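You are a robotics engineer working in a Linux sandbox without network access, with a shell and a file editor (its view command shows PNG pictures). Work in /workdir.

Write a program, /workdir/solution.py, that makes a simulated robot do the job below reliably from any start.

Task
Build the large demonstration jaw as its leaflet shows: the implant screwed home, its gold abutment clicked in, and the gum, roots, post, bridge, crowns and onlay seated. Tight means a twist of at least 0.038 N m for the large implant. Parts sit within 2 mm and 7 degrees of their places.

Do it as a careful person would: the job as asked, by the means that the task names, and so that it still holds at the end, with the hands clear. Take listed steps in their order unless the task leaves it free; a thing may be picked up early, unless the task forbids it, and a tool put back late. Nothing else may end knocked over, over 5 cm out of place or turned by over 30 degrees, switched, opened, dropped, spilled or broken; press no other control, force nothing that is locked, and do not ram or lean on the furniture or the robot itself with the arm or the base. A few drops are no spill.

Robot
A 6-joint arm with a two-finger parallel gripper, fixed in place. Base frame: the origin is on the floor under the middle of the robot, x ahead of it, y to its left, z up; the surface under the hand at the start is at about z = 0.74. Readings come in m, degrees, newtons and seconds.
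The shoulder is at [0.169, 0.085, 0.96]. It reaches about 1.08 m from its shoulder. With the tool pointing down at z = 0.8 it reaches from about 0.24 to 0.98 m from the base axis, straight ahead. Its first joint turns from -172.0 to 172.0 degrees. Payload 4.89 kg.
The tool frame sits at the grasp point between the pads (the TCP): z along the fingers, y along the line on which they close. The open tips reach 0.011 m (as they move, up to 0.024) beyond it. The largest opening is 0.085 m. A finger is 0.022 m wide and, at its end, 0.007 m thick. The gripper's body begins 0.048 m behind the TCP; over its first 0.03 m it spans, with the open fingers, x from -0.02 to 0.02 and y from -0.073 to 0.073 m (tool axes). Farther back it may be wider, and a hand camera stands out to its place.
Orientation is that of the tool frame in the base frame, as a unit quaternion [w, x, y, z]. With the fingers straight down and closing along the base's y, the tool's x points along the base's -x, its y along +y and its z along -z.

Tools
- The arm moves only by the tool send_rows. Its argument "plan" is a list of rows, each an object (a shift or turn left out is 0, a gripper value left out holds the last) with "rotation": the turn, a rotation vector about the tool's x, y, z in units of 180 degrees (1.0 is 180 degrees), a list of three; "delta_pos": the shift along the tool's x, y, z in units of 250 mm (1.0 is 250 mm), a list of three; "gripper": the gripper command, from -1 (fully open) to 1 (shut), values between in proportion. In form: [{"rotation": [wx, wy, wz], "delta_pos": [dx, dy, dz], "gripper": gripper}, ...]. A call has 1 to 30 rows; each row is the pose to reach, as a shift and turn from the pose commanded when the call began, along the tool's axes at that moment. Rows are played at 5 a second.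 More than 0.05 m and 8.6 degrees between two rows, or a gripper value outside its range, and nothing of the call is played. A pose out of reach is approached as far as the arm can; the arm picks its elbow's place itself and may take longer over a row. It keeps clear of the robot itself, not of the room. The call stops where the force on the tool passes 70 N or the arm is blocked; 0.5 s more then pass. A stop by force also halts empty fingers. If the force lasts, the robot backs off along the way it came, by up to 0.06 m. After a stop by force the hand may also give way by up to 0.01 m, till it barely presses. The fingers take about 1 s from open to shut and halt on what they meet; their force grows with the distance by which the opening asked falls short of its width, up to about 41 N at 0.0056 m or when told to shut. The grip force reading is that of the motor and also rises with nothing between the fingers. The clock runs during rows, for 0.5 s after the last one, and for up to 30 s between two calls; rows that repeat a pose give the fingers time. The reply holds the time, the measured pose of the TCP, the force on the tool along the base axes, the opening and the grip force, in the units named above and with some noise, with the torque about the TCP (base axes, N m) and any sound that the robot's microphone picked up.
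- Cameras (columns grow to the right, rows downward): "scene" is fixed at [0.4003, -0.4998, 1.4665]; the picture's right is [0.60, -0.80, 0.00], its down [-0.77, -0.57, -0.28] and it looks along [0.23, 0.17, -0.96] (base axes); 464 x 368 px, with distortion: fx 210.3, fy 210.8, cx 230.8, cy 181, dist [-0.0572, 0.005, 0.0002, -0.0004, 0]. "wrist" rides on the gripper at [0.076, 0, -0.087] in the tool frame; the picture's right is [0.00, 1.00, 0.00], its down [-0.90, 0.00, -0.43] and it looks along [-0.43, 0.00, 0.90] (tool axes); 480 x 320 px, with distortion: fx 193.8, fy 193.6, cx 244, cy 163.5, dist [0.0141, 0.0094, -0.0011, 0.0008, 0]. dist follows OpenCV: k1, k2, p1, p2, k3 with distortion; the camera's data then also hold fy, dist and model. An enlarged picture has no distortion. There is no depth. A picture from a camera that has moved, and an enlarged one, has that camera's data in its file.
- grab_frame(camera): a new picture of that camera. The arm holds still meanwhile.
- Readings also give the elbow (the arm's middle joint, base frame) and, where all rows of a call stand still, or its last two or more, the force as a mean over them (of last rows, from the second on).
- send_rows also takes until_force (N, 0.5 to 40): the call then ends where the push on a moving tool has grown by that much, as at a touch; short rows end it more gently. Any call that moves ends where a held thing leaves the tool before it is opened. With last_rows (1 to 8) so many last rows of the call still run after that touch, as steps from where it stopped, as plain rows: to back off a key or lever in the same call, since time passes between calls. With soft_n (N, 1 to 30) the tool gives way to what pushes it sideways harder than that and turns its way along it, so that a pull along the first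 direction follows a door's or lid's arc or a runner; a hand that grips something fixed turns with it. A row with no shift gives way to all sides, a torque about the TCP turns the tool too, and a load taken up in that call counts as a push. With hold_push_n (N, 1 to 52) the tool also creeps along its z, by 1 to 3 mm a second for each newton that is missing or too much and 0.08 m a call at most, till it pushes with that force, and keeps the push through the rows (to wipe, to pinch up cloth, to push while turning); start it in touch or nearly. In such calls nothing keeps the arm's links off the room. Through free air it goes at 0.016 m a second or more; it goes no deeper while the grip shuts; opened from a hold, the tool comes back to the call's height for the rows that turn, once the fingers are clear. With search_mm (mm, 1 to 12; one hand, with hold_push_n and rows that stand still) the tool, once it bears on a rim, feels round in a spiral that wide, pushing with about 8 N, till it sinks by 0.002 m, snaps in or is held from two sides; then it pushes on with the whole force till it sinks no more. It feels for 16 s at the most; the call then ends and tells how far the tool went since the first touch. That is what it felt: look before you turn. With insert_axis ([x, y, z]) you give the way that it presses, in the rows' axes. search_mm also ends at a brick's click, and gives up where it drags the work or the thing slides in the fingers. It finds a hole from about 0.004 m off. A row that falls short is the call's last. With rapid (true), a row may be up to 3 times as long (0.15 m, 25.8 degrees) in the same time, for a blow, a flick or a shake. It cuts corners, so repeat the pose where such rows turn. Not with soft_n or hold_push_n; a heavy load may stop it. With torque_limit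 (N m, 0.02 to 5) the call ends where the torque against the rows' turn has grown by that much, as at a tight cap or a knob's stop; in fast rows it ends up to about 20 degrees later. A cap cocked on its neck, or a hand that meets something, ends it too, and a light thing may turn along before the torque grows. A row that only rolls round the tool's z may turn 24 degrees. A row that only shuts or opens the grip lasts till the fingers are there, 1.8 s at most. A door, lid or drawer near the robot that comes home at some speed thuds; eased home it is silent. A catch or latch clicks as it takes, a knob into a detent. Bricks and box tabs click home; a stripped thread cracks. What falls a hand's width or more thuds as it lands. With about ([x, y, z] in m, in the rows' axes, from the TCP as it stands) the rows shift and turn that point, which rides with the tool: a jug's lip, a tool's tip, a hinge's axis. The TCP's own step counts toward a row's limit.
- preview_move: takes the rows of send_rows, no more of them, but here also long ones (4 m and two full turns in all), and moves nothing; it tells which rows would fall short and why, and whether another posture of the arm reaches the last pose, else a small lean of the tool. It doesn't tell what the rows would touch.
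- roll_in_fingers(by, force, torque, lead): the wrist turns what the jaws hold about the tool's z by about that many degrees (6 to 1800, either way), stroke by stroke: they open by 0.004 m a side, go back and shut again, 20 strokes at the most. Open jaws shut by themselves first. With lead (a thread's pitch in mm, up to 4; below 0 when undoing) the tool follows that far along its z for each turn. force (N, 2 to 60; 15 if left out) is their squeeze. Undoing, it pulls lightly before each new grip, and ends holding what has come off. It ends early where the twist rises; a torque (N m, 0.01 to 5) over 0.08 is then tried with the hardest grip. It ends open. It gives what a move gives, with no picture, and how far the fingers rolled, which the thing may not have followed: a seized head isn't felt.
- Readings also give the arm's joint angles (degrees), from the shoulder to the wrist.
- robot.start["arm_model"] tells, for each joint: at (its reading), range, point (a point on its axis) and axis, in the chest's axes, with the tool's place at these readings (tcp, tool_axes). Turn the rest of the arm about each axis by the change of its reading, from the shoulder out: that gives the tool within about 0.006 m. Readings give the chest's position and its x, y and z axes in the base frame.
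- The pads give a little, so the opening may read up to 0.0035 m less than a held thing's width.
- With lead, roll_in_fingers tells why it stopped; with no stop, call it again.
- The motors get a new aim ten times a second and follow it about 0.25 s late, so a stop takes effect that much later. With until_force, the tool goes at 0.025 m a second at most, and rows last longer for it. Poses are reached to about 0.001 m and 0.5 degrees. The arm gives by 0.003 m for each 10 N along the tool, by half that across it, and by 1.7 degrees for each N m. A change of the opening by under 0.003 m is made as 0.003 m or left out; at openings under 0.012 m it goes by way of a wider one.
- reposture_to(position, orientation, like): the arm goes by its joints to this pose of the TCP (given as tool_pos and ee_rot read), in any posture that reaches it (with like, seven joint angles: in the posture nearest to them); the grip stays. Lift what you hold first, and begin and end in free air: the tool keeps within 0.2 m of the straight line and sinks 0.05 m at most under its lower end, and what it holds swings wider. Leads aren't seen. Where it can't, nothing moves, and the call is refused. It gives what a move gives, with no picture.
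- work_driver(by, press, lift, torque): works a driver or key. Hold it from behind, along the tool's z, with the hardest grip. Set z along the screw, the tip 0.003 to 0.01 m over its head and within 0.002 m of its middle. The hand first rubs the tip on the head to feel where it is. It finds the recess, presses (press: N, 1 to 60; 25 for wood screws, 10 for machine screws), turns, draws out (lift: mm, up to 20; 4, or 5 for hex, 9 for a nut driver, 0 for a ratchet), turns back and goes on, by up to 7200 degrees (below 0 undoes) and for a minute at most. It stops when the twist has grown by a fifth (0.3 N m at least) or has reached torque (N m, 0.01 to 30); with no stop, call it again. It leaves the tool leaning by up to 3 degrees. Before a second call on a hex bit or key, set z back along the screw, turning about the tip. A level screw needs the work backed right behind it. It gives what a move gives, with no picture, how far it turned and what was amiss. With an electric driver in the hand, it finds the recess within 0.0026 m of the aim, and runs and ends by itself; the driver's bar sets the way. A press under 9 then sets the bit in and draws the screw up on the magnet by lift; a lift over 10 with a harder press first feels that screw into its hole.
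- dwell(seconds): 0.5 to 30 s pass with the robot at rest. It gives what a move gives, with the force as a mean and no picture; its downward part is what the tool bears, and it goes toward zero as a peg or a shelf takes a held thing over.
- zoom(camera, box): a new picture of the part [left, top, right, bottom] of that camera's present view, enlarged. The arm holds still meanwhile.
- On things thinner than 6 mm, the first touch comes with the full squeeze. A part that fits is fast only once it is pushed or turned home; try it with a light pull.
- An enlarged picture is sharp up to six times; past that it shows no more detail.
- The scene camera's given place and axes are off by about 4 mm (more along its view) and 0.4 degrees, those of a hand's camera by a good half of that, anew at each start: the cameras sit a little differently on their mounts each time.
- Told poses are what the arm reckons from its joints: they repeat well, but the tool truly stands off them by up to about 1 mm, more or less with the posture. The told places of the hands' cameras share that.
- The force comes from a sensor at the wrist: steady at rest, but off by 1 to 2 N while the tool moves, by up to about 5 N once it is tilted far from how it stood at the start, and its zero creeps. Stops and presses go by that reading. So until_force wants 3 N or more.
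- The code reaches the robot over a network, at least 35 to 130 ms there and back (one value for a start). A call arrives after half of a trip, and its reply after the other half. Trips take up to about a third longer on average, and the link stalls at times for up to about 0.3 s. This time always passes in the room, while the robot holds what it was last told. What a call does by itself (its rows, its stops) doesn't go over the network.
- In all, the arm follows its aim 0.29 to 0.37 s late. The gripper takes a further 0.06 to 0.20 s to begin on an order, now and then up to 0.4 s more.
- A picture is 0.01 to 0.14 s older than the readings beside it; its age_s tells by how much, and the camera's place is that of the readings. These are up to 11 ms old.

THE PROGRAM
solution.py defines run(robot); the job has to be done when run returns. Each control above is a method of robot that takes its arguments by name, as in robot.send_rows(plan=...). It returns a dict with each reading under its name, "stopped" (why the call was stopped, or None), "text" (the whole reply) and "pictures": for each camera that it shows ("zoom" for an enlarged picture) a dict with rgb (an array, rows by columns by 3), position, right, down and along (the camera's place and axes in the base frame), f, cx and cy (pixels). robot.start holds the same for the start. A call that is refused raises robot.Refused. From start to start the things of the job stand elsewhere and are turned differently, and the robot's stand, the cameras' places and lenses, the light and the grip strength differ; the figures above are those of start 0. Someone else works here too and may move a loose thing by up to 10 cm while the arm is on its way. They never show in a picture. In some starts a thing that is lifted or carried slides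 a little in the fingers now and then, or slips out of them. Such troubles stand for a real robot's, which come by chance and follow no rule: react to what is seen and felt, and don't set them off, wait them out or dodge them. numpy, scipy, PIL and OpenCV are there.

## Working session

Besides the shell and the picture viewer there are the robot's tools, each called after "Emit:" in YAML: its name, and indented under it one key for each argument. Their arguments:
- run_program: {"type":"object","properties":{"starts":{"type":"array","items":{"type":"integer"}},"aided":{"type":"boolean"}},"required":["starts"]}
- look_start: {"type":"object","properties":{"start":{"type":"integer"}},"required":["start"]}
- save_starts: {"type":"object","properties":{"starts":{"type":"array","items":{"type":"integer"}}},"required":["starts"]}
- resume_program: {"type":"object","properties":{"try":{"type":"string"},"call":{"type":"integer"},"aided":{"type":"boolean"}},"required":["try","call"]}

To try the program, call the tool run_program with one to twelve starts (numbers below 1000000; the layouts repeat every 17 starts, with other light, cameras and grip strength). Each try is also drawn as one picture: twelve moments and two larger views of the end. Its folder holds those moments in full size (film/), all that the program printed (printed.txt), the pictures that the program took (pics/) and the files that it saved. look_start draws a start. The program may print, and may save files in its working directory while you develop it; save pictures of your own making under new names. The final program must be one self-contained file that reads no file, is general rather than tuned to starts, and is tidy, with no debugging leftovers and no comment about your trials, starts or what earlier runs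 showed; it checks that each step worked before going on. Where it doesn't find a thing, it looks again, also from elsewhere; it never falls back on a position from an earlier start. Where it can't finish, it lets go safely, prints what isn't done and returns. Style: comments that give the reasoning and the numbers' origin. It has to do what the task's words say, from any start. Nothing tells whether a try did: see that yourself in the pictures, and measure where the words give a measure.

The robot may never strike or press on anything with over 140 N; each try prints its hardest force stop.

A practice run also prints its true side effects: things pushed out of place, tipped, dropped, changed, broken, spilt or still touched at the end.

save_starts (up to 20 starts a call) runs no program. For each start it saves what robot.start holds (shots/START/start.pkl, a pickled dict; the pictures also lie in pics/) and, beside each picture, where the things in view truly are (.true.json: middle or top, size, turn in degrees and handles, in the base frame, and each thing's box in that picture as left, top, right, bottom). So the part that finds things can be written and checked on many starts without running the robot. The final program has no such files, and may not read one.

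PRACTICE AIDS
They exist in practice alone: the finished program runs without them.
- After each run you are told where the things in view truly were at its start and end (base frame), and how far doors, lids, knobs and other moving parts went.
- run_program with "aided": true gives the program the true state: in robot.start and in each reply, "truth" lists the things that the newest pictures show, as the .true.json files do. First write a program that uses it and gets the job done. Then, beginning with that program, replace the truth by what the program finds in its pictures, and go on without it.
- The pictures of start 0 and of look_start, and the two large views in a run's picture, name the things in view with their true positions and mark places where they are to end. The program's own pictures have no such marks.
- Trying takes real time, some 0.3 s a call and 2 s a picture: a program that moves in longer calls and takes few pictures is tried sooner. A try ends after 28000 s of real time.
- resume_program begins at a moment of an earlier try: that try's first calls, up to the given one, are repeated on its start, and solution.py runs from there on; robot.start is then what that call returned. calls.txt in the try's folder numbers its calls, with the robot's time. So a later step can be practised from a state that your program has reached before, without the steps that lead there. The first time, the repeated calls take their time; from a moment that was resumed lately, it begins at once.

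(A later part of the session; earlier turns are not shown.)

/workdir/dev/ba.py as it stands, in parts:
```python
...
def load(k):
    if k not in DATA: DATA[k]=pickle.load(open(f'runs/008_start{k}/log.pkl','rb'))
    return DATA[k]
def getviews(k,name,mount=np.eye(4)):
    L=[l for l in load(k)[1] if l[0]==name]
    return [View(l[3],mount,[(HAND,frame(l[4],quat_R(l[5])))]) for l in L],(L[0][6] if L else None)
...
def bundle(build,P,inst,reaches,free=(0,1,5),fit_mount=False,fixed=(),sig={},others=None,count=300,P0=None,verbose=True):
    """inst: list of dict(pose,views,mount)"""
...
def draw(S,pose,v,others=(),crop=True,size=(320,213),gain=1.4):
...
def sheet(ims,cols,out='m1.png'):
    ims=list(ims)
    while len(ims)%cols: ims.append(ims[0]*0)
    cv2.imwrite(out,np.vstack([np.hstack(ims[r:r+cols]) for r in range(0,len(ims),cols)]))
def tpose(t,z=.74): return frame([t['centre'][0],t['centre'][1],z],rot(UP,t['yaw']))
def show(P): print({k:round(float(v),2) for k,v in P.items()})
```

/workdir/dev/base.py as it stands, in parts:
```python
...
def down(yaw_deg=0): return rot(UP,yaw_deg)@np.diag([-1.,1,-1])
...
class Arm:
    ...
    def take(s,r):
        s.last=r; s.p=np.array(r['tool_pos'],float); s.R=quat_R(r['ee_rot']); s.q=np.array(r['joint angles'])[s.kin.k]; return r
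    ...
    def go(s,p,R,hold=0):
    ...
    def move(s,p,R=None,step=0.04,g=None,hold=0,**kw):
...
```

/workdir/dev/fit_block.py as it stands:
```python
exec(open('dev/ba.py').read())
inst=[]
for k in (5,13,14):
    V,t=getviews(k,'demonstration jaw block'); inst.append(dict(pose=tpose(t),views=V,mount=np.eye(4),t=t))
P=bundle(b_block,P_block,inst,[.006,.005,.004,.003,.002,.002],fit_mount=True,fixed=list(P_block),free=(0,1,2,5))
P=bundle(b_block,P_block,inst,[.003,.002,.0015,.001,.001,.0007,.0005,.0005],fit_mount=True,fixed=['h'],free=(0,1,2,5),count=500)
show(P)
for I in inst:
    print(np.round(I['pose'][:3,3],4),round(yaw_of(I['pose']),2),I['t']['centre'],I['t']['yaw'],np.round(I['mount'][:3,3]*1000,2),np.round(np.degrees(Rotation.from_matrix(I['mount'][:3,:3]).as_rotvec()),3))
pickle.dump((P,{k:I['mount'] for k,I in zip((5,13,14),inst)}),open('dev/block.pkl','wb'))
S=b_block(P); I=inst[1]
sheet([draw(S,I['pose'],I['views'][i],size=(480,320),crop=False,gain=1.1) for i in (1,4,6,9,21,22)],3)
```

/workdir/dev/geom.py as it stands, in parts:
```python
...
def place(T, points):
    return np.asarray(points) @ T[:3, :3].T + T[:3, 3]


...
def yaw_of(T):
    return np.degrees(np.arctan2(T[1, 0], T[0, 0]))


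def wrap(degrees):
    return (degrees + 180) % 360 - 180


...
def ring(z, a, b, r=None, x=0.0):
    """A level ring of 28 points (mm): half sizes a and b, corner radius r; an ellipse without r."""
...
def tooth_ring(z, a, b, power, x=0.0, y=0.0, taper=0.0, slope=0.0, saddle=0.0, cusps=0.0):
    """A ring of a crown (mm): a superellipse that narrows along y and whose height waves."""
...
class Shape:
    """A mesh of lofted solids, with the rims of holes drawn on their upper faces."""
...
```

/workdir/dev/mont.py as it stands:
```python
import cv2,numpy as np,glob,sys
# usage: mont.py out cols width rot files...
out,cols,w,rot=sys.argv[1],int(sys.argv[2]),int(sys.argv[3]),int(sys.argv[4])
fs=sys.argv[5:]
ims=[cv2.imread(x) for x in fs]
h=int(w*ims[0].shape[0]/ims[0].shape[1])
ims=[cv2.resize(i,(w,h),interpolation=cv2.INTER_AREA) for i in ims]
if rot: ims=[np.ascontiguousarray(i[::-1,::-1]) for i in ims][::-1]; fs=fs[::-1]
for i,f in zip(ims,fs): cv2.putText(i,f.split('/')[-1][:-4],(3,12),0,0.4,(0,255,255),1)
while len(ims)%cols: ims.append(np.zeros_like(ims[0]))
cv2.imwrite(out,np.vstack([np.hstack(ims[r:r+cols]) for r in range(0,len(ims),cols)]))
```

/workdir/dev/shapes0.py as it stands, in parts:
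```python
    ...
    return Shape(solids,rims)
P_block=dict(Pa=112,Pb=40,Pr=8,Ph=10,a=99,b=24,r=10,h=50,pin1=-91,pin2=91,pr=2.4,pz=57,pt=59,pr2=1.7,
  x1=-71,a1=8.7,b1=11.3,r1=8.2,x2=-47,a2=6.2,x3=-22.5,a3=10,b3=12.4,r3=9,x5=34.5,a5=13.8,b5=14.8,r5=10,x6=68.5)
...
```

View /workdir/m1.png

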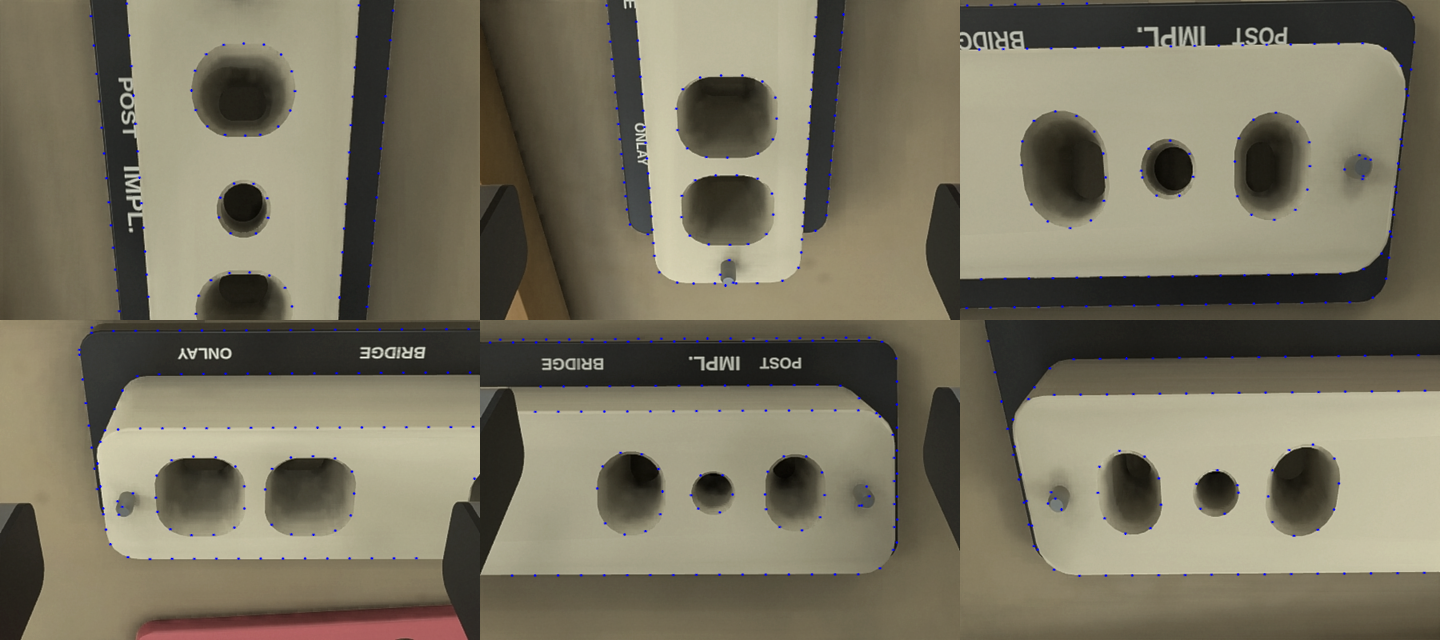

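```bash
cd /workdir; sed -i "s/Ph=10,a=99,b=24,r=10,h=50,pin1=-91/Ph=12,a=99,b=24,r=10,h=52,pin1=-89/; s/x1=-71/x1=-70/g; s/x2=-47/x2=-46/g; s/x5=34.5/x5=35.5/g; s/pin1=-91/pin1=-89/" dev/shapes0.py; cat >> dev/shapes0.py <<'E'
def body(p,n=4): return [ring(p[f'z{i}'],p[f'a{i}'],p[f'b{i}'],min(p[f'r{i}'],p[f'a{i}']-.01,p[f'b{i}']-.01)) for i in range(n)]
def stump(p): return [ring(p[f'sz{i}'],p[f'sa{i}'],p[f'sb{i}']) for i in range(3)]
def tab(pre,names,rows):
    return {f'{pre}{n}{i}':v for i,r in enumerate(rows) for n,v in zip(names,r)}
BN=('z','a','b','r'); SN=('z','a','b'); TN=('z','a','b','pow','x','y','taper','slope','saddle','cusps')
def b_canine(p): return Shape([body(p)],[ring(p['z3'],p['hr'],p['hr'])])
P_canine={**tab('',BN,[(0,2.5,5,2.2),(14,5,7.3,4.5),(30,6.8,9.2,6.5),(46,7,9.5,6.8)]),'hr':3.2}
def b_stumped(p): return Shape([body(p),stump({**p,'sz0':p['z3']})])
P_premolar={**tab('',BN,[(0,3.2,5.8,3),(14,6,8.3,5.5),(30,8.2,10.2,7.5),(46,8.5,10.5,8)]),**tab('s',SN,[(46,5.2,7),(56.5,4.3,6),(59,3.2,4.3)])}
P_molar={**tab('',BN,[(0,6.5,7.5,3.5),(14,9.3,10.3,6),(30,11.7,12.7,8.5),(46,12,13,9)]),**tab('s',SN,[(46,8,9),(56.5,7,8),(59,5,5.6)])}
def trings(p,n,pre='t',x=0): return [tooth_ring(*[p.get(f'{pre}{k}{i}',0)+(x if k=='x' else 0) for k in TN]) for i in range(n)]
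def b_drilled(p): return Shape([body(p),trings({**p,'tz0':p['z3']},3)],[ring(p['tz2'],p['ha'],p['hb'],p['hr'],p['hx'])])
P_drilled={**tab('',BN,[(0,6.5,7.5,3.5),(14,9.3,10.3,6),(30,11.7,12.7,8.5),(46,12,13,9)]),**tab('t',TN[:7],[(46,12,13,3,0,0,0),(52,14,15,3,0,0,0),(59,15,16,3,0,0,0)]),'ha':8.5,'hb':6,'hr':2.5,'hx':0}
def b_post(p): return Shape([[ring(0,1.7,1.7),ring(1,2.3,2.3),ring(13,2.3,2.3)],stump(p)])
P_post=tab('s',SN,[(13,4.2,6.8),(23.5,3.5,5.8),(26,2.6,4.2)])
def b_abut(p): return Shape([[ring(0,2.5,2.5),ring(1,3.2,3.2),ring(8,3.2,3.2)],[ring(8,p['fr'],p['fr']),ring(p['sz0'],p['fr'],p['fr'])],stump(p)])
P_abut={**tab('s',SN,[(10,5.4,6.2),(19.5,4.6,5.3),(22,3.5,3.8)]),'fr':7.5}
def crown_rings(p,n,pre='t',x=0):
    R=trings(p,n,pre,x); last=R[-1]; c=last.mean(0)
    return R+[(last-c)*[.25,.25,.1]+c+[0,0,p[pre+'pit']]]
def b_crown(n): return lambda p: Shape([crown_rings(p,n)],smooth=[0])
def pad(rows): return [tuple(r)+(0,)*(10-len(r)) for r in rows]
P_pointed={**tab('t',TN,pad([(0,7,9.5,2.3),(7,9,12,2.2),(14,10.5,11.5,2),(21,11,8,1.8),(26,9,4.3,1.8),(29.5,4,1.8,2)])),'tpit':1}
P_icrown={**tab('t',TN,pad([(0,7.5,9.5,2.4),(6,9.7,12.5,2.5),(12,11,13.5,2.5),(17,10.6,12.3,2.5),(20.5,9,10.5,2.5,0,0,0,0,-1),(22.5,6.5,8,2.4,0,0,0,0,-2.5)])),'tpit':-3}
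P_onlay={**tab('t',TN,pad([(7,15.3,16.4,3.2),(11,15,15.8,3.2),(15,13.8,14.3,3.2),(18,11.5,11.8,3.2,0,0,0,0,0,-1)])),'tpit':-3}
def b_onlay(p): return Shape([[ring(0,6.5,4,2),ring(7,7,4.5,2)],crown_rings(p,4)],smooth=[1])
def b_bridge(p): return Shape([crown_rings(p,5,k) for k in 'uvw'],smooth=[0,1,2])
def _u(x,a,b,pw,z0=0): return [(z0,a*.75,b*.78,pw,x),(6,a*.92,b*.95,pw,x),(12,a,b,pw,x),(18,a*.93,b*.88,pw,x),(22.5,a*.7,b*.66,pw,x)]
P_bridge={**tab('u',TN,pad(_u(-31.7,10.8,13.5,2.5))),'upit':-3,**tab('v',TN,pad(_u(-4.5,16.3,16.3,3.2,2))),'vpit':-3,**tab('w',TN,pad(_u(27,15.5,16.3,3.2))),'wpit':-3}
def b_implant(p): return Shape([[ring(0,p['r0'],p['r0']),ring(p['z1'],p['r1'],p['r1']),ring(p['z2'],p['r1'],p['r1'])],[ring(p['z2'],p['r2'],p['r2']),ring(p['z3'],p['r2'],p['r2']),ring(p['z4'],p['r3'],p['r3'])]],[ring(p['z4'],p['hr'],p['hr'])])
P_implant=dict(r0=3.2,z1=2,r1=4.7,z2=30,r2=7.5,z3=42.5,z4=43,r3=7,hr=4)
SPEC={'gum strip':(b_gum,P_gum,0,()),'root rack':(b_rack,P_rack,0,('x0',)),
 'hollow canine root':(b_canine,P_canine,0,('z0',)),'premolar root':(b_stumped,P_premolar,0,('z0','sz0')),'molar root':(b_stumped,P_molar,0,('z0','sz0')),
 'drilled molar':(b_drilled,P_drilled,0,('z0','tz0')),'core post':(b_post,P_post,23,()),'implant abutment':(b_abut,P_abut,28,()),
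 'molar onlay':(b_onlay,P_onlay,29,('tz0','tslope0','tsaddle0','tcusps0')),'large bridge':(b_bridge,P_bridge,0,[k+n+'0' for k in 'uw' for n in('z','slope','saddle','cusps')]),
 'large pointed crown':(b_crown(6),P_pointed,0,('tz0','tslope0','tsaddle0','tcusps0')),'large implant crown':(b_crown(6),P_icrown,0,('tz0','tslope0','tsaddle0','tcusps0'))}
E
python3 dev/fit_block.py; cat > dev/fit_parts.py <<'E'
exec(open('dev/ba.py').read())
_,M=pickle.load(open('dev/block.pkl','rb'))
OUT=pickle.load(open('dev/parts.pkl','rb')) if os.path.exists('dev/parts.pkl') else {}
ims=[]
for name in [n for n in SPEC if any(a in n for a in sys.argv[1:])]:
    build,P0,z,fixed=SPEC[name]; inst=[]
    for k in (5,13,14):
        V,t=getviews(k,name,M[k])
        if name=='root rack': t={'centre':{5:[.47,-.425],13:[.42,-.475],14:[.47,-.425]}[k],'yaw':-90,'tilt':0}
        if V and t['tilt']==0: inst.append(dict(pose=tpose(t,.74+z*MM),views=V,mount=M[k],t=t))
    P=bundle(build,P0,inst,[.003,.002,.0015],fixed=list(P0),verbose=False)
    sig={k:1.0 for k in P0 if k[1:-1] in('x','y','slope','saddle','cusps')}
    P=bundle(build,P,inst,[.0025,.002,.002,.0015,.0015,.001,.001,.001,.0007,.0007,.0005,.0005,.0004,.0004],fixed=fixed,P0=P0,sig=sig)
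    print(name); show(P) if len(P)<30 else None
    for I in inst: print('   ',np.round((place(I['pose'],[0,0,0])[:2]-I['t']['centre'][:2])*1000,2),round(wrap(yaw_of(I['pose'])-I['t']['yaw']),2),end='')
    S=build(P); print('  size',np.round(S.low*1000,1),np.round(S.high*1000,1))
    OUT[name]=P; I=inst[min(1,len(inst)-1)]; n=len(I['views'])
    ims+=[draw(S,I['pose'],I['views'][i%n],size=(260,230)) for i in (0,1,2,3,4,7)]
pickle.dump(OUT,open('dev/parts.pkl','wb')); sheet(ims,6)
E
time python3 dev/fit_parts.py gum rack canine premolar 'molar root' drilled
```

```text
median res mm 0.201 10651
median res mm 0.126 16808
{'Pa': 111.72, 'Pb': 39.72, 'Pr': 7.99, 'Ph': 11.92, 'a': 98.78, 'b': 23.87, 'r': 9.67, 'h': 52.0, 'pin1': -89.03, 'pin2': 91.04, 'pr': 2.45, 'pz': 57.42, 'pt': 59.14, 'pr2': 1.74, 'x1': -69.99, 'a1': 8.61, 'b1': 11.24, 'r1': 8.57, 'x2': -45.93, 'a2': 6.07, 'x3': -22.13, 'a3': 9.49, 'b3': 12.23, 'r3': 9.58, 'x5': 35.55, 'a5': 13.48, 'b5': 14.36, 'r5': 10.17, 'x6': 68.84}
[ 0.5886 -0.4107  0.7399] -94.69 [0.588, -0.41, 0.769] -95.0 [1.03 0.09 1.15] [-0.176  0.237 -0.19 ]
[ 0.537  -0.4657  0.7406] -95.58 [0.536, -0.466, 0.769] -96.0 [-0.96 -2.46 -0.47] [-0.037 -0.139  0.16 ]
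[ 0.5593 -0.3807  0.7405] -92.98 [0.559, -0.38, 0.769] -93.0 [-0.11 -2.43 -1.01] [-0.203 -0.039 -0.111]
median res mm 0.165 3620
gum strip
{'a': 98.58, 'b': 22.55, 'r': 9.76, 'h0': 9.1, 'h': 9.89, 'c': 1.0, 'pin1': -88.9, 'pin2': 90.96, 'pr': 2.92, 'x1': -70.09, 'a1': 8.53, 'b1': 11.15, 'r1': 8.58, 'x2': -45.79, 'a2': 8.44, 'x3': -22.16, 'a3': 9.52, 'b3': 12.16, 'r3': 9.86, 'x5': 35.46, 'a5': 13.3, 'b5': 14.27, 'r5': 10.04, 'x6': 69.06}
    [ 0.19 -0.67] 0.0    [1.68 0.19] 0.53    [-0.17 -0.9 ] -0.17  size [-98.6 -22.6   0. ] [98.6 22.6  9.9]
median res mm 0.081 2144
root rack
{'a': 187.97, 'b': 25.99, 'r': 4.16, 'h': 36.15, 'x0': 0.0, 'pitch': 47.04, 'a1': 8.96, 'b1': 11.63, 'r1': 8.84, 'a2': 5.98, 'a3': 9.94, 'b3': 12.63, 'r3': 9.66, 'a5': 13.96, 'b5': 14.77, 'r5': 10.52}
    [ 0.21 -0.68] 0.02    [ 1.28 -0.1 ] -0.02    [ 0.01 -0.93] 0.01  size [-188.  -26.    0.] [188.   26.   36.2]
median res mm 0.106 3522
hollow canine root
{'z0': 0.0, 'a0': 2.5, 'b0': 4.86, 'r0': 0.51, 'z1': 9.59, 'a1': 4.65, 'b1': 7.2, 'r1': 4.61, 'z2': 31.35, 'a2': 7.33, 'b2': 9.88, 'r2': 7.06, 'z3': 46.49, 'a3': 7.35, 'b3': 9.85, 'r3': 7.27, 'hr': 3.36}
    [ 0.43 -0.66] 1.03    [ 1.57 -0.53] 2.41    [ 0.16 -0.22] 2.61  size [-7.4 -9.9  0. ] [ 7.4  9.9 46.5]
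median res mm 0.099 4110
premolar root
{'z0': 0.0, 'a0': 3.4, 'b0': 5.56, 'r0': 1.47, 'z1': 8.82, 'a1': 5.75, 'b1': 7.97, 'r1': 5.5, 'z2': 31.74, 'a2': 8.5, 'b2': 10.83, 'r2': 7.74, 'z3': 46.72, 'a3': 8.51, 'b3': 10.82, 'r3': 8.41, 'sz0': 46.0, 'sa0': 5.51, 'sb0': 7.46, 'sz1': 57.86, 'sa1': 4.46, 'sb1': 6.17, 'sz2': 59.74, 'sa2': 3.2, 'sb2': 4.44}
    [ 0.23 -0.73] 0.84    [ 1.6 -0.5] -0.21    [-0.13 -0.67] 0.92  size [ -8.5 -10.8   0. ] [ 8.5 10.8 59.7]
median res mm 0.092 4362
molar root
{'z0': 0.0, 'a0': 7.33, 'b0': 8.12, 'r0': 3.05, 'z1': 10.0, 'a1': 10.02, 'b1': 10.94, 'r1': 8.48, 'z2': 30.44, 'a2': 12.4, 'b2': 13.2, 'r2': 9.92, 'z3': 46.38, 'a3': 12.21, 'b3': 13.01, 'r3': 8.83, 'sz0': 46.0, 'sa0': 8.2, 'sb0': 9.82, 'sz1': 57.65, 'sa1': 6.65, 'sb1': 8.14, 'sz2': 60.0, 'sa2': 4.82, 'sb2': 6.6}
    [ 0.22 -0.33] -0.15    [ 0.97 -0.27] 0.09    [-0.02 -1.32] -0.31  size [-12.4 -13.2   0. ] [12.4 13.2 60. ]
median res mm 0.122 2061
drilled molar
    [0.91 1.24] 0.41    [-0.73 -1.61] 0.28  size [-15.7 -16.7   0. ] [15.4 16.1 59.9]
real	0m5.057s
user	0m6.356s
sys	0m0.156s
```

View /workdir/m1.png

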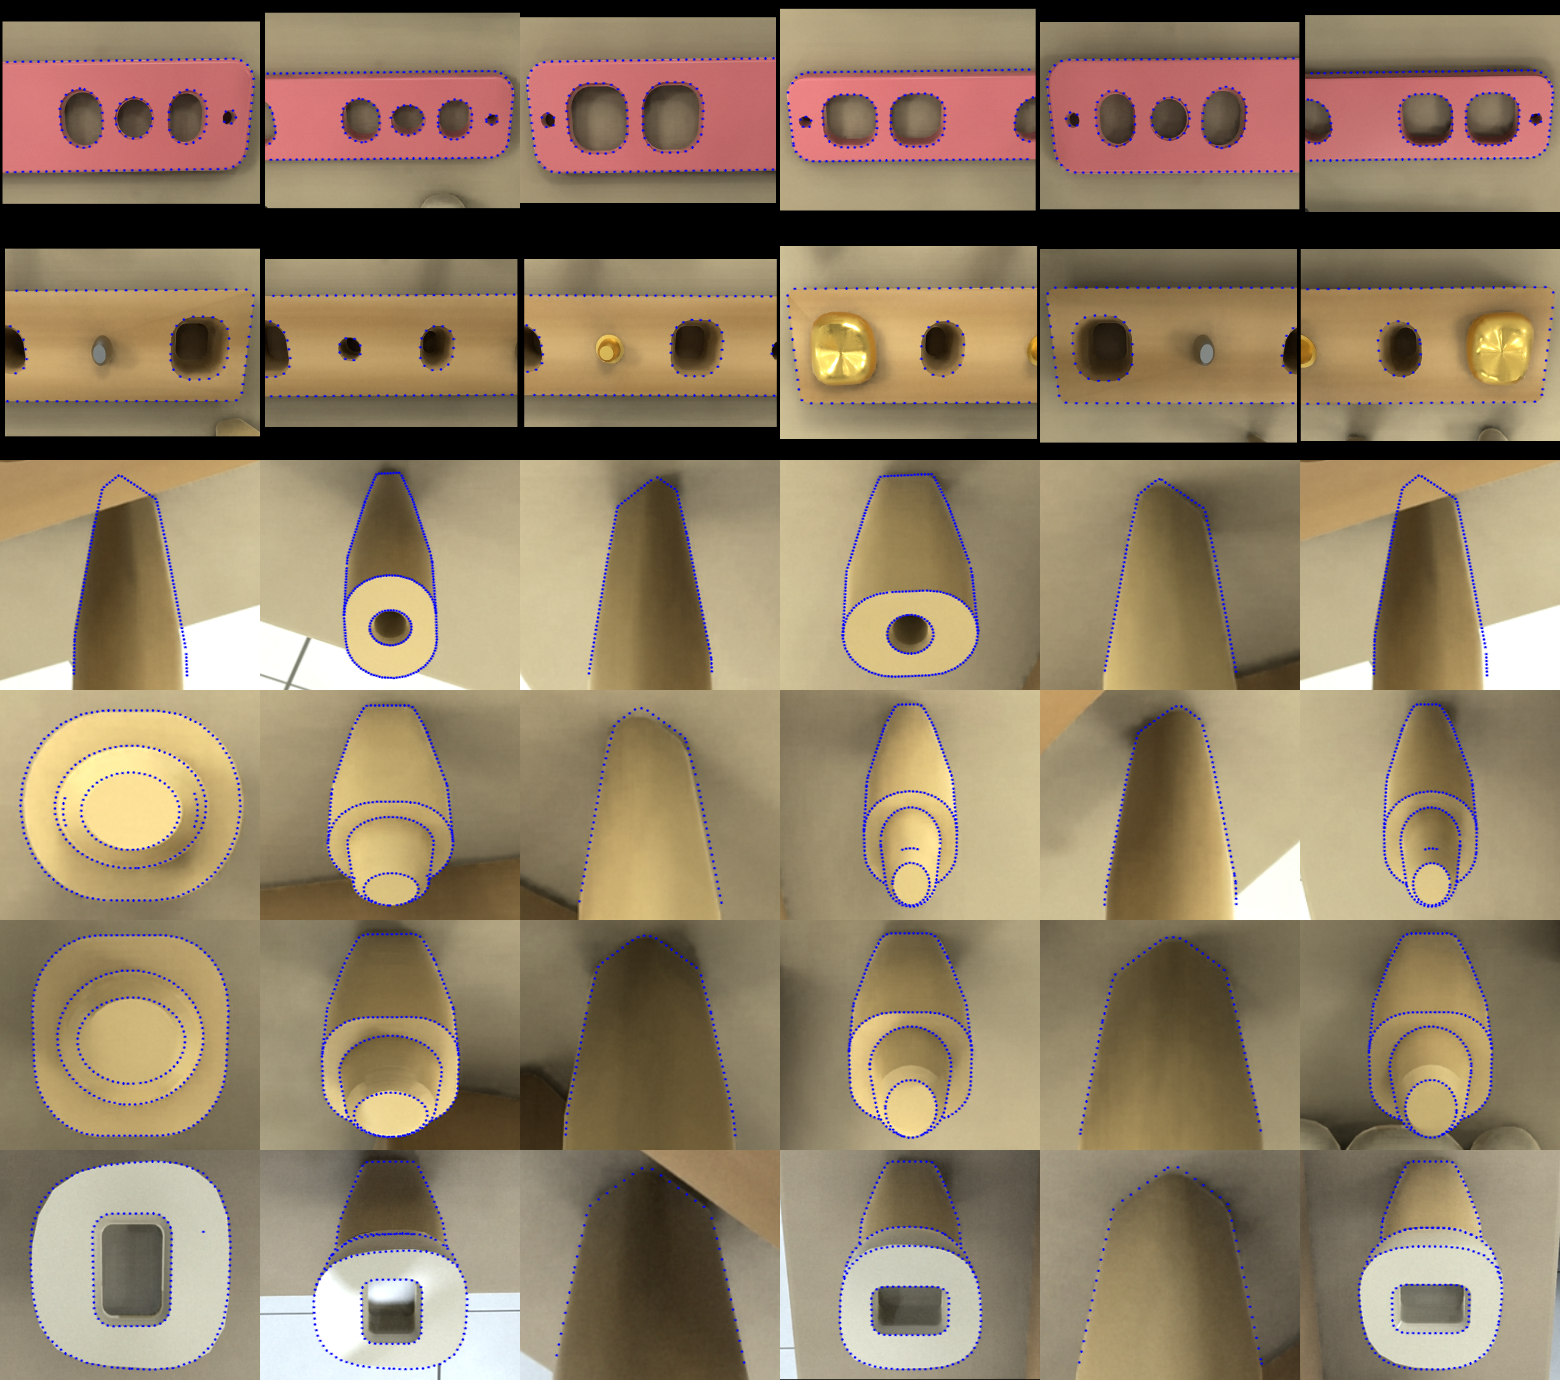

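```bash
cd /workdir; sed -i "s/tpose(t,.74+z\*MM)/tpose(t,{5:.7401,13:.7408,14:.7407}[k]+z*MM)/" dev/fit_parts.py; python3 dev/fit_parts.py gum rack canine premolar 'molar root' drilled | grep -v "^{" ; python3 dev/fit_parts.py post abut onlay bridge pointed 'implant crown'
```

```text
median res mm 0.144 3764
gum strip
    [ 0.19 -0.68] -0.03    [1.67 0.22] 0.51    [-0.16 -0.89] -0.16  size [-98.6 -22.6   0. ] [98.6 22.6  9.4]
median res mm 0.070 2181
root rack
    [ 0.2  -0.54] 0.02    [ 1.28 -0.1 ] -0.02    [ 0.01 -0.91] 0.01  size [-188.  -26.    0.] [188.   26.   35.4]
median res mm 0.089 3552
hollow canine root
    [ 0.47 -0.67] 0.59    [ 1.6  -0.51] 2.41    [ 0.08 -0.19] 1.06  size [-7.4 -9.9  0. ] [ 7.4  9.9 46. ]
median res mm 0.080 4420
premolar root
    [ 0.19 -0.74] 0.81    [ 1.61 -0.48] -0.21    [-0.13 -0.65] 0.77  size [ -8.5 -10.9   0. ] [ 8.5 10.9 59.2]
median res mm 0.099 4414
molar root
    [ 0.19 -0.37] -0.25    [ 0.99 -0.25] 0.18    [-0.03 -1.31] -0.12  size [-12.4 -13.2   0. ] [12.4 13.2 59.3]
median res mm 0.122 2103
drilled molar
    [0.92 1.25] 0.4    [-0.71 -1.61] 0.35  size [-15.7 -16.7   0. ] [15.5 16.1 59.1]
median res mm 0.083 3004
core post
{'sz0': 12.71, 'sa0': 4.69, 'sb0': 6.72, 'sz1': 23.72, 'sa1': 4.01, 'sb1': 5.7, 'sz2': 26.4, 'sa2': 2.86, 'sb2': 4.03}
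    [ 0.18 -0.08] 1.13    [1.36 0.55] 0.06    [ 0.08 -0.36] -0.33  size [-4.7 -6.7  0. ] [ 4.7  6.7 26.4]
median res mm 0.086 3231
implant abutment
{'sz0': 8.72, 'sa0': 5.72, 'sb0': 5.71, 'sz1': 19.23, 'sa1': 4.87, 'sb1': 4.89, 'sz2': 22.12, 'sa2': 3.43, 'sb2': 3.43, 'fr': 7.55}
    [0.27 0.02] 4.3    [1.49 0.35] 3.84    [ 0.1  -0.41] 4.02  size [-7.5 -7.5  0. ] [ 7.5  7.5 22.1]
median res mm 0.119 2821
molar onlay
    [-0.14 -1.23] 2.65    [ 1.12 -0.65] 1.1    [-0.37 -1.41] 1.7  size [-15.3 -16.2   0. ] [15.4 16.4 20.5]
median res mm 0.126 4345
large bridge
    [ 0.94 -0.72] -0.3    [1.27 0.59] -0.81    [ 0.38 -0.59] -0.4  size [-42.  -16.3   0. ] [42.8 16.6 24.8]
median res mm 0.091 3402
large pointed crown
    [-0.39  0.52] 0.2    [2.43 0.28] 1.02    [ 0.42 -1.49] -0.53  size [-11.1 -11.5   0. ] [11.1 13.4 30.8]
median res mm 0.086 5114
large implant crown
    [-0.04  0.23] -0.76    [1.69 0.95] 0.37    [-0.13 -1.16] 0.42  size [-10.8 -13.4   0. ] [10.9 13.8 27.1]
```

View /workdir/m1.png

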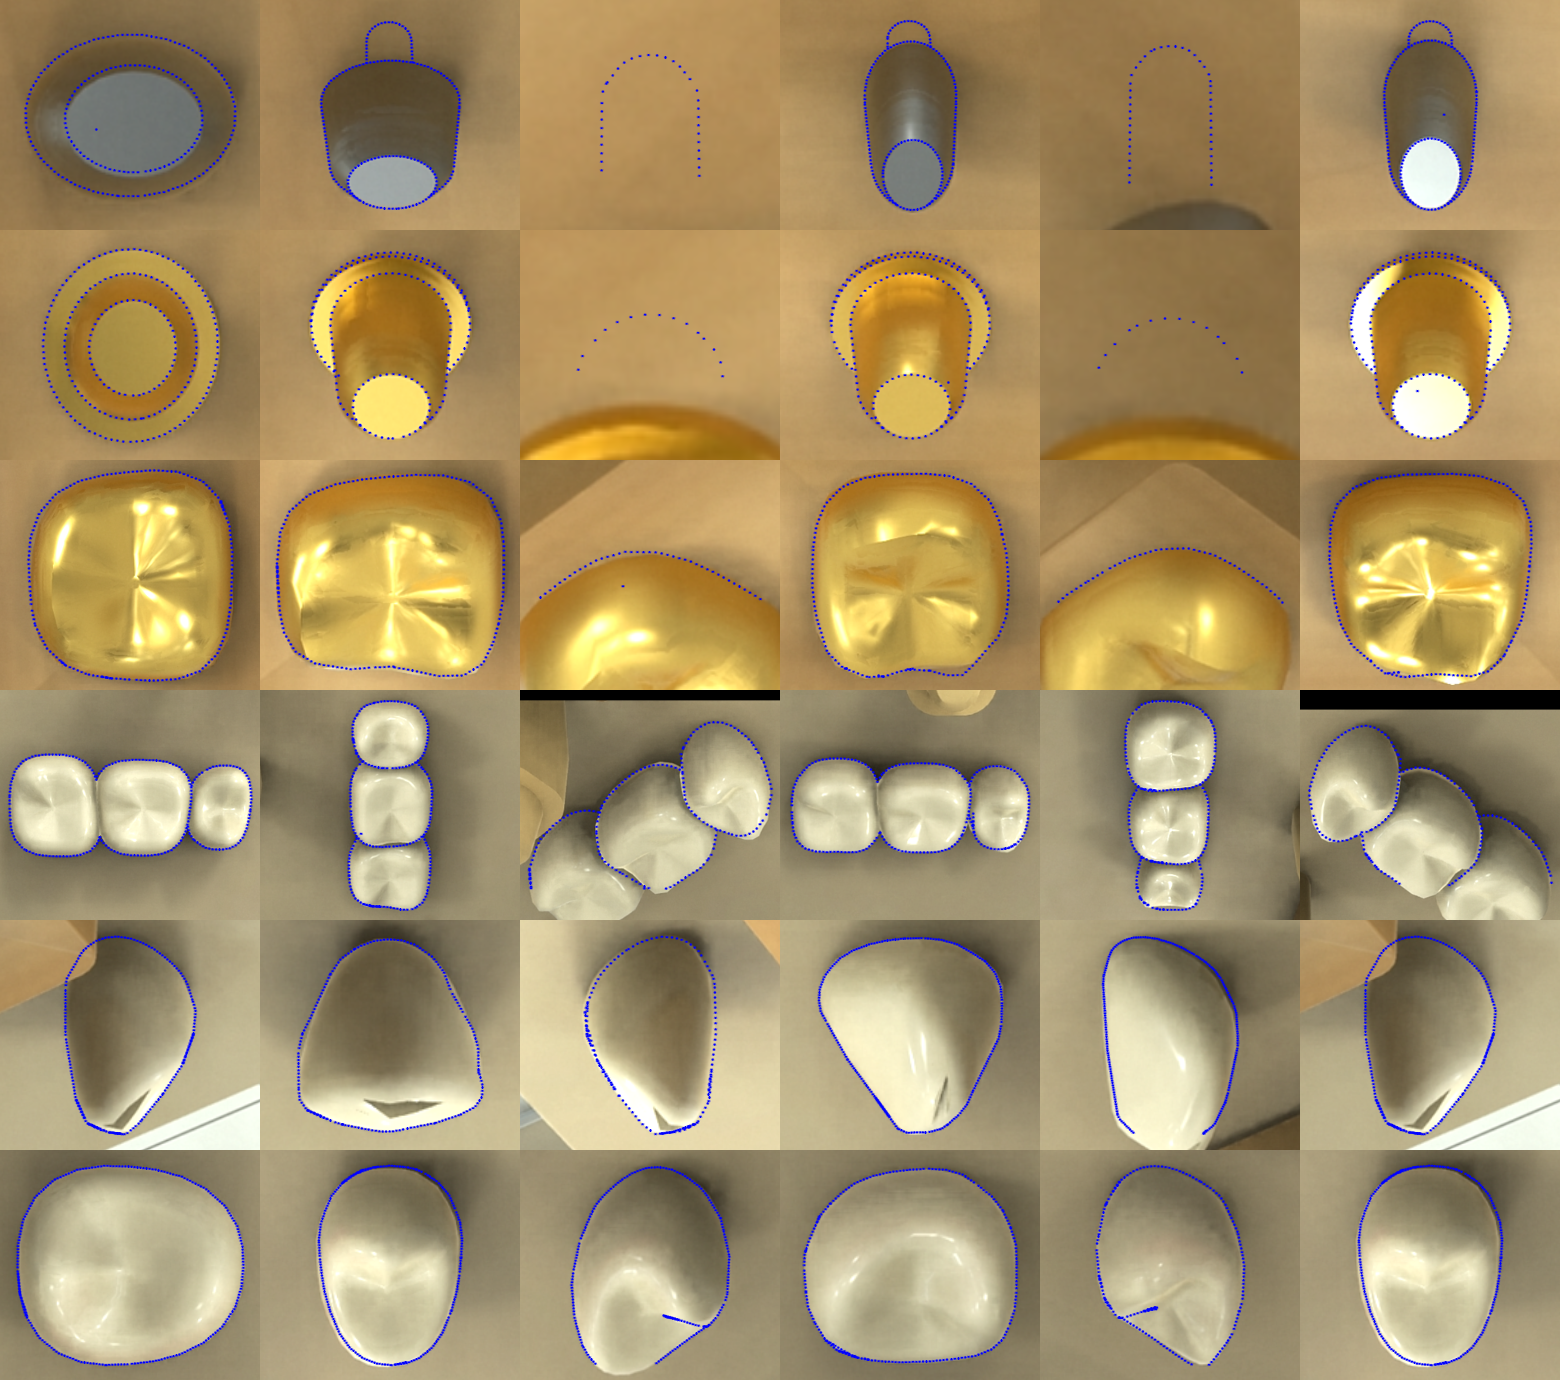

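```bash
cd /workdir; cat dev/base.py - > solution.py <<'E'
def run(robot):
    a=Arm(robot); np.set_printoptions(precision=2,suppress=True,linewidth=200)
    P=np.array([.56,-.66,.80]); R=down(0)
    a.go(P+[0,0,.1],R,1)
    def err(p): return (a.p-p)*1000, np.degrees(Rot.from_matrix(a.R@R.T).as_rotvec())
    for k in range(4):
        a.move(P,R,hold=1); print('settle',*err(P),a.last['ft_force'])
    for k in range(3):
        r=a.take(robot.dwell(seconds=.5)); print('dwell',*err(P),r['ft_force'],r['moment'])
    for k in range(1,6):
        p=P-[0,0,.003*k]; a.move(p,R); print('down',*err(p),a.last['ft_force'])
    for d in ([.0005,0,0],[.001,0,0],[.001,.0005,0],[0,0,0],[0,0,0]):
        a.move(p+d,R); print('side',*err(p+d))
    for w in (.085,.06,.045,.033,.02,0):
        a.move([P[0],P[1],.775],R,g=1-2*w/.085,hold=5)
        z0=a.last['ft_force']
        r=a.move([P[0],P[1],.74],R,step=.002,until_force=3)
        f=r['ft_force']; z=a.p[2]
        r2=a.take(robot.dwell(seconds=.5))
        print(w,r['grip_width'],r['finger_force'],z0,f,z,r2['ft_force'],a.p, a.p[2])
    print(r['text']); print(r2['text'])
    a.move([P[0],P[1],.85],R,g=-1,hold=3)
    for w in (.085,.045,.02,0):
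        a.move(a.p,R,g=1-2*w/.085,hold=5); robot.zoom(camera='wrist',box=[0,0,480,320])
    for box in ([200,280,300,340],[0,0,480,100],[230,100,250,120]):
        try:
            r=robot.zoom(camera='wrist',box=box); z=r['pictures']['zoom']; print(box,r['text'],z['f'],z['cx'],z['cy'],z['rgb'].shape)
        except Exception as e: print(box,repr(e))
    a.move([.45,-.55,1.0],down(0),hold=2)
    robot.zoom(camera='scene',box=[100,100,300,260])
E

```

```text
(no output)
```

Emit:
run_program:
  starts: [13]
  aided: true

```text
start 13: the program ran to its end; ended at 67 s after 50 calls; force stops 0; side effects: none; picture: runs/009_start13/film.png
truly, at the start (base frame, m): demonstration jaw block middle [0.536, -0.466, 0.769], turned -96.0 degrees; gum strip middle [0.653, -0.483, 0.745], turned -92.0 degrees; hollow canine root middle [0.358, -0.399, 0.763], turned 112.0 degrees; premolar root middle [0.357, -0.556, 0.769], turned -8.0 degrees; molar root middle [0.477, -0.281, 0.769], turned -169.0 degrees; drilled molar middle [0.653, -0.319, 0.769], turned 46.0 degrees; core post middle [0.42, -0.358, 0.776], turned -90.0 degrees; molar onlay middle [0.42, -0.639, 0.779], turned -90.0 degrees; large bridge middle [0.476, -0.221, 0.753], turned 11.0 degrees; large pointed crown middle [0.356, -0.644, 0.756], turned 103.0 degrees; large implant crown middle [0.714, -0.42, 0.753], turned 176.0 degrees; large implant middle [0.63, -0.262, 0.747], turned 22.0 degrees; implant abutment middle [0.42, -0.546, 0.779], turned -90.0 degrees
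truly, at the end (base frame, m): demonstration jaw block middle [0.536, -0.466, 0.769], turned -96.0 degrees; gum strip middle [0.653, -0.483, 0.745], turned -92.0 degrees; hollow canine root middle [0.358, -0.399, 0.763], turned 112.0 degrees; premolar root middle [0.357, -0.556, 0.769], turned -8.0 degrees; molar root middle [0.477, -0.281, 0.769], turned -169.0 degrees; drilled molar middle [0.653, -0.319, 0.769], turned 46.0 degrees; core post middle [0.42, -0.358, 0.776], turned -90.0 degrees; molar onlay middle [0.42, -0.639, 0.779], turned -90.0 degrees; large bridge middle [0.476, -0.221, 0.753], turned 11.0 degrees; large pointed crown middle [0.356, -0.644, 0.756], turned 103.0 degrees; large implant crown middle [0.714, -0.42, 0.753], turned 176.0 degrees; large implant middle [0.63, -0.262, 0.747], turned 22.0 degrees; implant abutment middle [0.42, -0.546, 0.779], turned -90.0 degrees; root rack middle [0.42, -0.475, 0.758], turned -90.0 degrees
] 0.7517
STOP stopped in row 10: the force on the tool changed by as much as was asked; the commanded pose now lies on the row's line, as far along as the tool got
0.06 0.0605 0.1 [0.3, 0.2, 0.1] [0.2, 0.2, 0.7] 0.7598 [0.2, 0.3, 0.9] [ 0.56 -0.66  0.76] 0.7598
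STOP stopped in row 8: the force on the tool changed by as much as was asked; the commanded pose now lies on the row's line, as far along as the tool got
0.045 0.0452 0.5 [0.1, 0.2, -0.3] [-0.1, -0.2, 1.2] 0.7626 [-0.2, 0.4, 0.7] [ 0.56 -0.66  0.76] 0.7626
STOP stopped in row 8: the force on the tool changed by as much as was asked; the commanded pose now lies on the row's line, as far along as the tool got
0.033 0.0333 0.0 [0.0, 0.4, -0.3] [-0.1, 0.6, 1.0] 0.7641 [0.3, 0.5, 0.4] [ 0.56 -0.66  0.76] 0.7641
STOP stopped in row 8: the force on the tool changed by as much as was asked; the commanded pose now lies on the row's line, as far along as the tool got
0.02 0.0204 0.1 [0.1, 0.1, -0.3] [0.0, 0.4, 0.7] 0.7652 [0.2, 0.3, 0.7] [ 0.56 -0.66  0.77] 0.7652
STOP stopped in row 7: the force on the tool changed by as much as was asked; the commanded pose now lies on the row's line, as far along as the tool got
0 0.0 25.7 [-0.1, 0.2, -0.2] [-0.5, 0.1, 0.6] 0.7648 [-0.2, 0.0, 0.5] [ 0.56 -0.66  0.76] 0.7648
time_s: 53.5
tool_pos: [0.5601, -0.6601, 0.7648]
ee_rot: [0.001, 0.0, 1.0, 0.001]
ft_force: [-0.5, 0.1, 0.6]
moment: [-0.02, -0.08, 0.0]
grip_width: 0.0
finger_force: 25.7
joint angles: [-62.2, 59.1, 0.0, 56.8, 115.9, 89.9, -62.2]
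elbow: [0.2359, -0.319, 1.178]
joints allow a turn about the tool's z of: [230.0, -110.0]
chest position: [0.0, -0.0, 0.96]
chest axes: [[1.0, 0.0, 0.0], [0.0, 1.0, 0.0], [0.0, 0.0, 1.0]]
stopped in row 7: the force on the tool changed by as much as was asked; the commanded pose now lies on the row's line, as far along as the tool got
time_s: 54.5
tool_pos: [0.5601, -0.66, 0.7648]
ee_rot: [0.001, 0.0, 1.0, 0.001]
ft_force: [-0.2, 0.0, 0.5]
mean force: [-0.26, 0.01, 0.58]
moment: [-0.01, -0.04, 0.01]
grip_width: 0.0
finger_force: 26.6
joint angles: [-62.2, 59.1, 0.0, 56.8, 115.9, 89.9, -62.2]
elbow: [0.2359, -0.319, 1.178]
chest position: [0.0, -0.0, 0.96]
chest axes: [[1.0, 0.0, 0.0], [0.0, 1.0, 0.0], [0.0, 0.0, 1.0]]
[200, 280, 300, 340] Refused('340 is not a number from 0 to 320')
[0, 0, 480, 100] 1.04 times; it has an f, cx and cy of its own 202.2 244.1 168.7 (320, 480, 3)
[230, 100, 250, 120] 15.82 times; it has an f, cx and cy of its own 3065.0 303.3 1004.7 (320, 480, 3)
```

```bash
cd /workdir; D=$(ls -d runs/*|tail -1); cat $D/printed.txt | head -32;  F=($D/pics/*zoom.png); python3 dev/mont.py m1.png 2 480 0 ${F[@]:0:4}
```

```text
settle [-0.1 -0.3 -0.5] [ 0.   -0.23  0.  ] [0.4, 0.4, 0.3]
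settle [-0.2 -0.2  0.3] [0.   0.34 0.  ] [-0.6, 0.0, 0.2]
settle [-0.2 -0.2  0.2] [0.   0.34 0.  ] [-0.3, -0.1, 0.2]
settle [0.3 0.4 0.3] [-0.11 -0.46  0.  ] [0.0, 0.2, 0.1]
dwell [0.3 0.4 0.3] [-0.11 -0.46  0.  ] [0.0, -0.2, 0.1] [0.02, -0.01, 0.0]
dwell [0.3 0.4 0.3] [-0.11 -0.46  0.  ] [0.0, 0.0, 0.2] [0.0, 0.0, 0.0]
dwell [0.3 0.4 0.3] [-0.11 -0.46  0.  ] [0.0, 0.4, -0.2] [-0.06, 0.0, 0.0]
down [-0.2 -0.2 -0.8] [0.   0.34 0.  ] [-0.1, 0.1, 0.2]
down [-0.4 -0.2  0.1] [ 0.34 -0.11  0.  ] [0.1, 0.2, 0.5]
down [0.4 0.5 0.4] [-0.23 -0.11  0.  ] [-0.1, 0.0, 0.2]
down [-0.5  0.   0. ] [-0.34  0.11  0.  ] [0.3, 0.0, 0.2]
down [0.3 0.3 0. ] [ 0.46 -0.11  0.  ] [-0.3, -0.4, 0.6]
side [ 0.3 -0.1  0. ] [-0.34  0.11  0.  ]
side [-0.3 -0.2  0.1] [ 0.34 -0.11  0.  ]
side [ 0.6 -0.5  0.1] [-0.34  0.11  0.  ]
side [-0.5  0.7 -0.1] [ 0.46 -0.11  0.  ]
side [-0.2 -0.1 -0.1] [-0.34  0.11  0.  ]
STOP stopped in row 15: the force on the tool changed by as much as was asked; the commanded pose now lies on the row's line, as far along as the tool got
0.085 0.0853 0.0 [0.3, -0.4, 0.2] [0.0, 0.7, 1.0] 0.7517 [0.2, 0.9, 1.0] [ 0.56 -0.66  0.75] 0.7517
STOP stopped in row 10: the force on the tool changed by as much as was asked; the commanded pose now lies on the row's line, as far along as the tool got
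0.06 0.0605 0.1 [0.3, 0.2, 0.1] [0.2, 0.2, 0.7] 0.7598 [0.2, 0.3, 0.9] [ 0.56 -0.66  0.76] 0.7598
STOP stopped in row 8: the force on the tool changed by as much as was asked; the commanded pose now lies on the row's line, as far along as the tool got
0.045 0.0452 0.5 [0.1, 0.2, -0.3] [-0.1, -0.2, 1.2] 0.7626 [-0.2, 0.4, 0.7] [ 0.56 -0.66  0.76] 0.7626
STOP stopped in row 8: the force on the tool changed by as much as was asked; the commanded pose now lies on the row's line, as far along as the tool got
0.033 0.0333 0.0 [0.0, 0.4, -0.3] [-0.1, 0.6, 1.0] 0.7641 [0.3, 0.5, 0.4] [ 0.56 -0.66  0.76] 0.7641
STOP stopped in row 8: the force on the tool changed by as much as was asked; the commanded pose now lies on the row's line, as far along as the tool got
0.02 0.0204 0.1 [0.1, 0.1, -0.3] [0.0, 0.4, 0.7] 0.7652 [0.2, 0.3, 0.7] [ 0.56 -0.66  0.77] 0.7652
STOP stopped in row 7: the force on the tool changed by as much as was asked; the commanded pose now lies on the row's line, as far along as the tool got
0 0.0 25.7 [-0.1, 0.2, -0.2] [-0.5, 0.1, 0.6] 0.7648 [-0.2, 0.0, 0.5] [ 0.56 -0.66  0.76] 0.7648
time_s: 53.5
tool_pos: [0.5601, -0.6601, 0.7648]
ee_rot: [0.001, 0.0, 1.0, 0.001]
```

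View /workdir/m1.png

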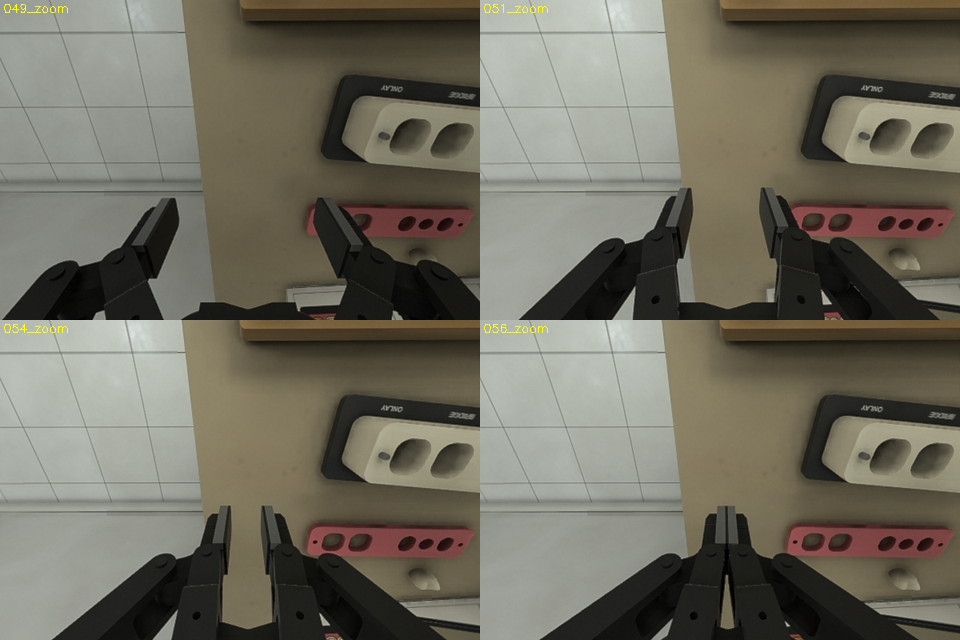

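```bash
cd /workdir
cat dev/base.py - > solution.py <<'E'
def run(robot):
    a=Arm(robot); np.set_printoptions(precision=2,suppress=True,linewidth=200)
    P=np.array([.56,-.66,.80]); R=down(0)
    def mv(tag,p,Rr=R,**k):
        a.move(p,Rr,**k); print(tag,(a.p-p)*1000, np.degrees(Rot.from_matrix(a.R@Rr.T).as_rotvec()),a.q); a.p=np.array(p); a.R=Rr
    mv('far',P+[0,0,.1],hold=1)
    for k in range(3): mv('settle',P,hold=1)
    for k in range(1,5): mv('down',P-[0,0,.003*k])
    p=P-[0,0,.012]
    for d in ([.0005,0,0],[.001,0,0],[.001,.0005,0],[0,0,0],[0,0,0],[0.0002,0,0]): mv('side',p+d)
    for k in range(2):
        mv('up',P+[0,0,.05]); mv('fast',P); mv('up',P+[0,0,.05]); mv('slow',P,step=.004); mv('up',P+[0,0,.05]); mv('uf',P,step=.004,until_force=10)
    for y in (.2,.4,1,0): mv('yaw',P,down(y))
    for k in range(3): mv('holds',P+[0,0,.003*k],hold=6)
E

```

```text
(no output)
```

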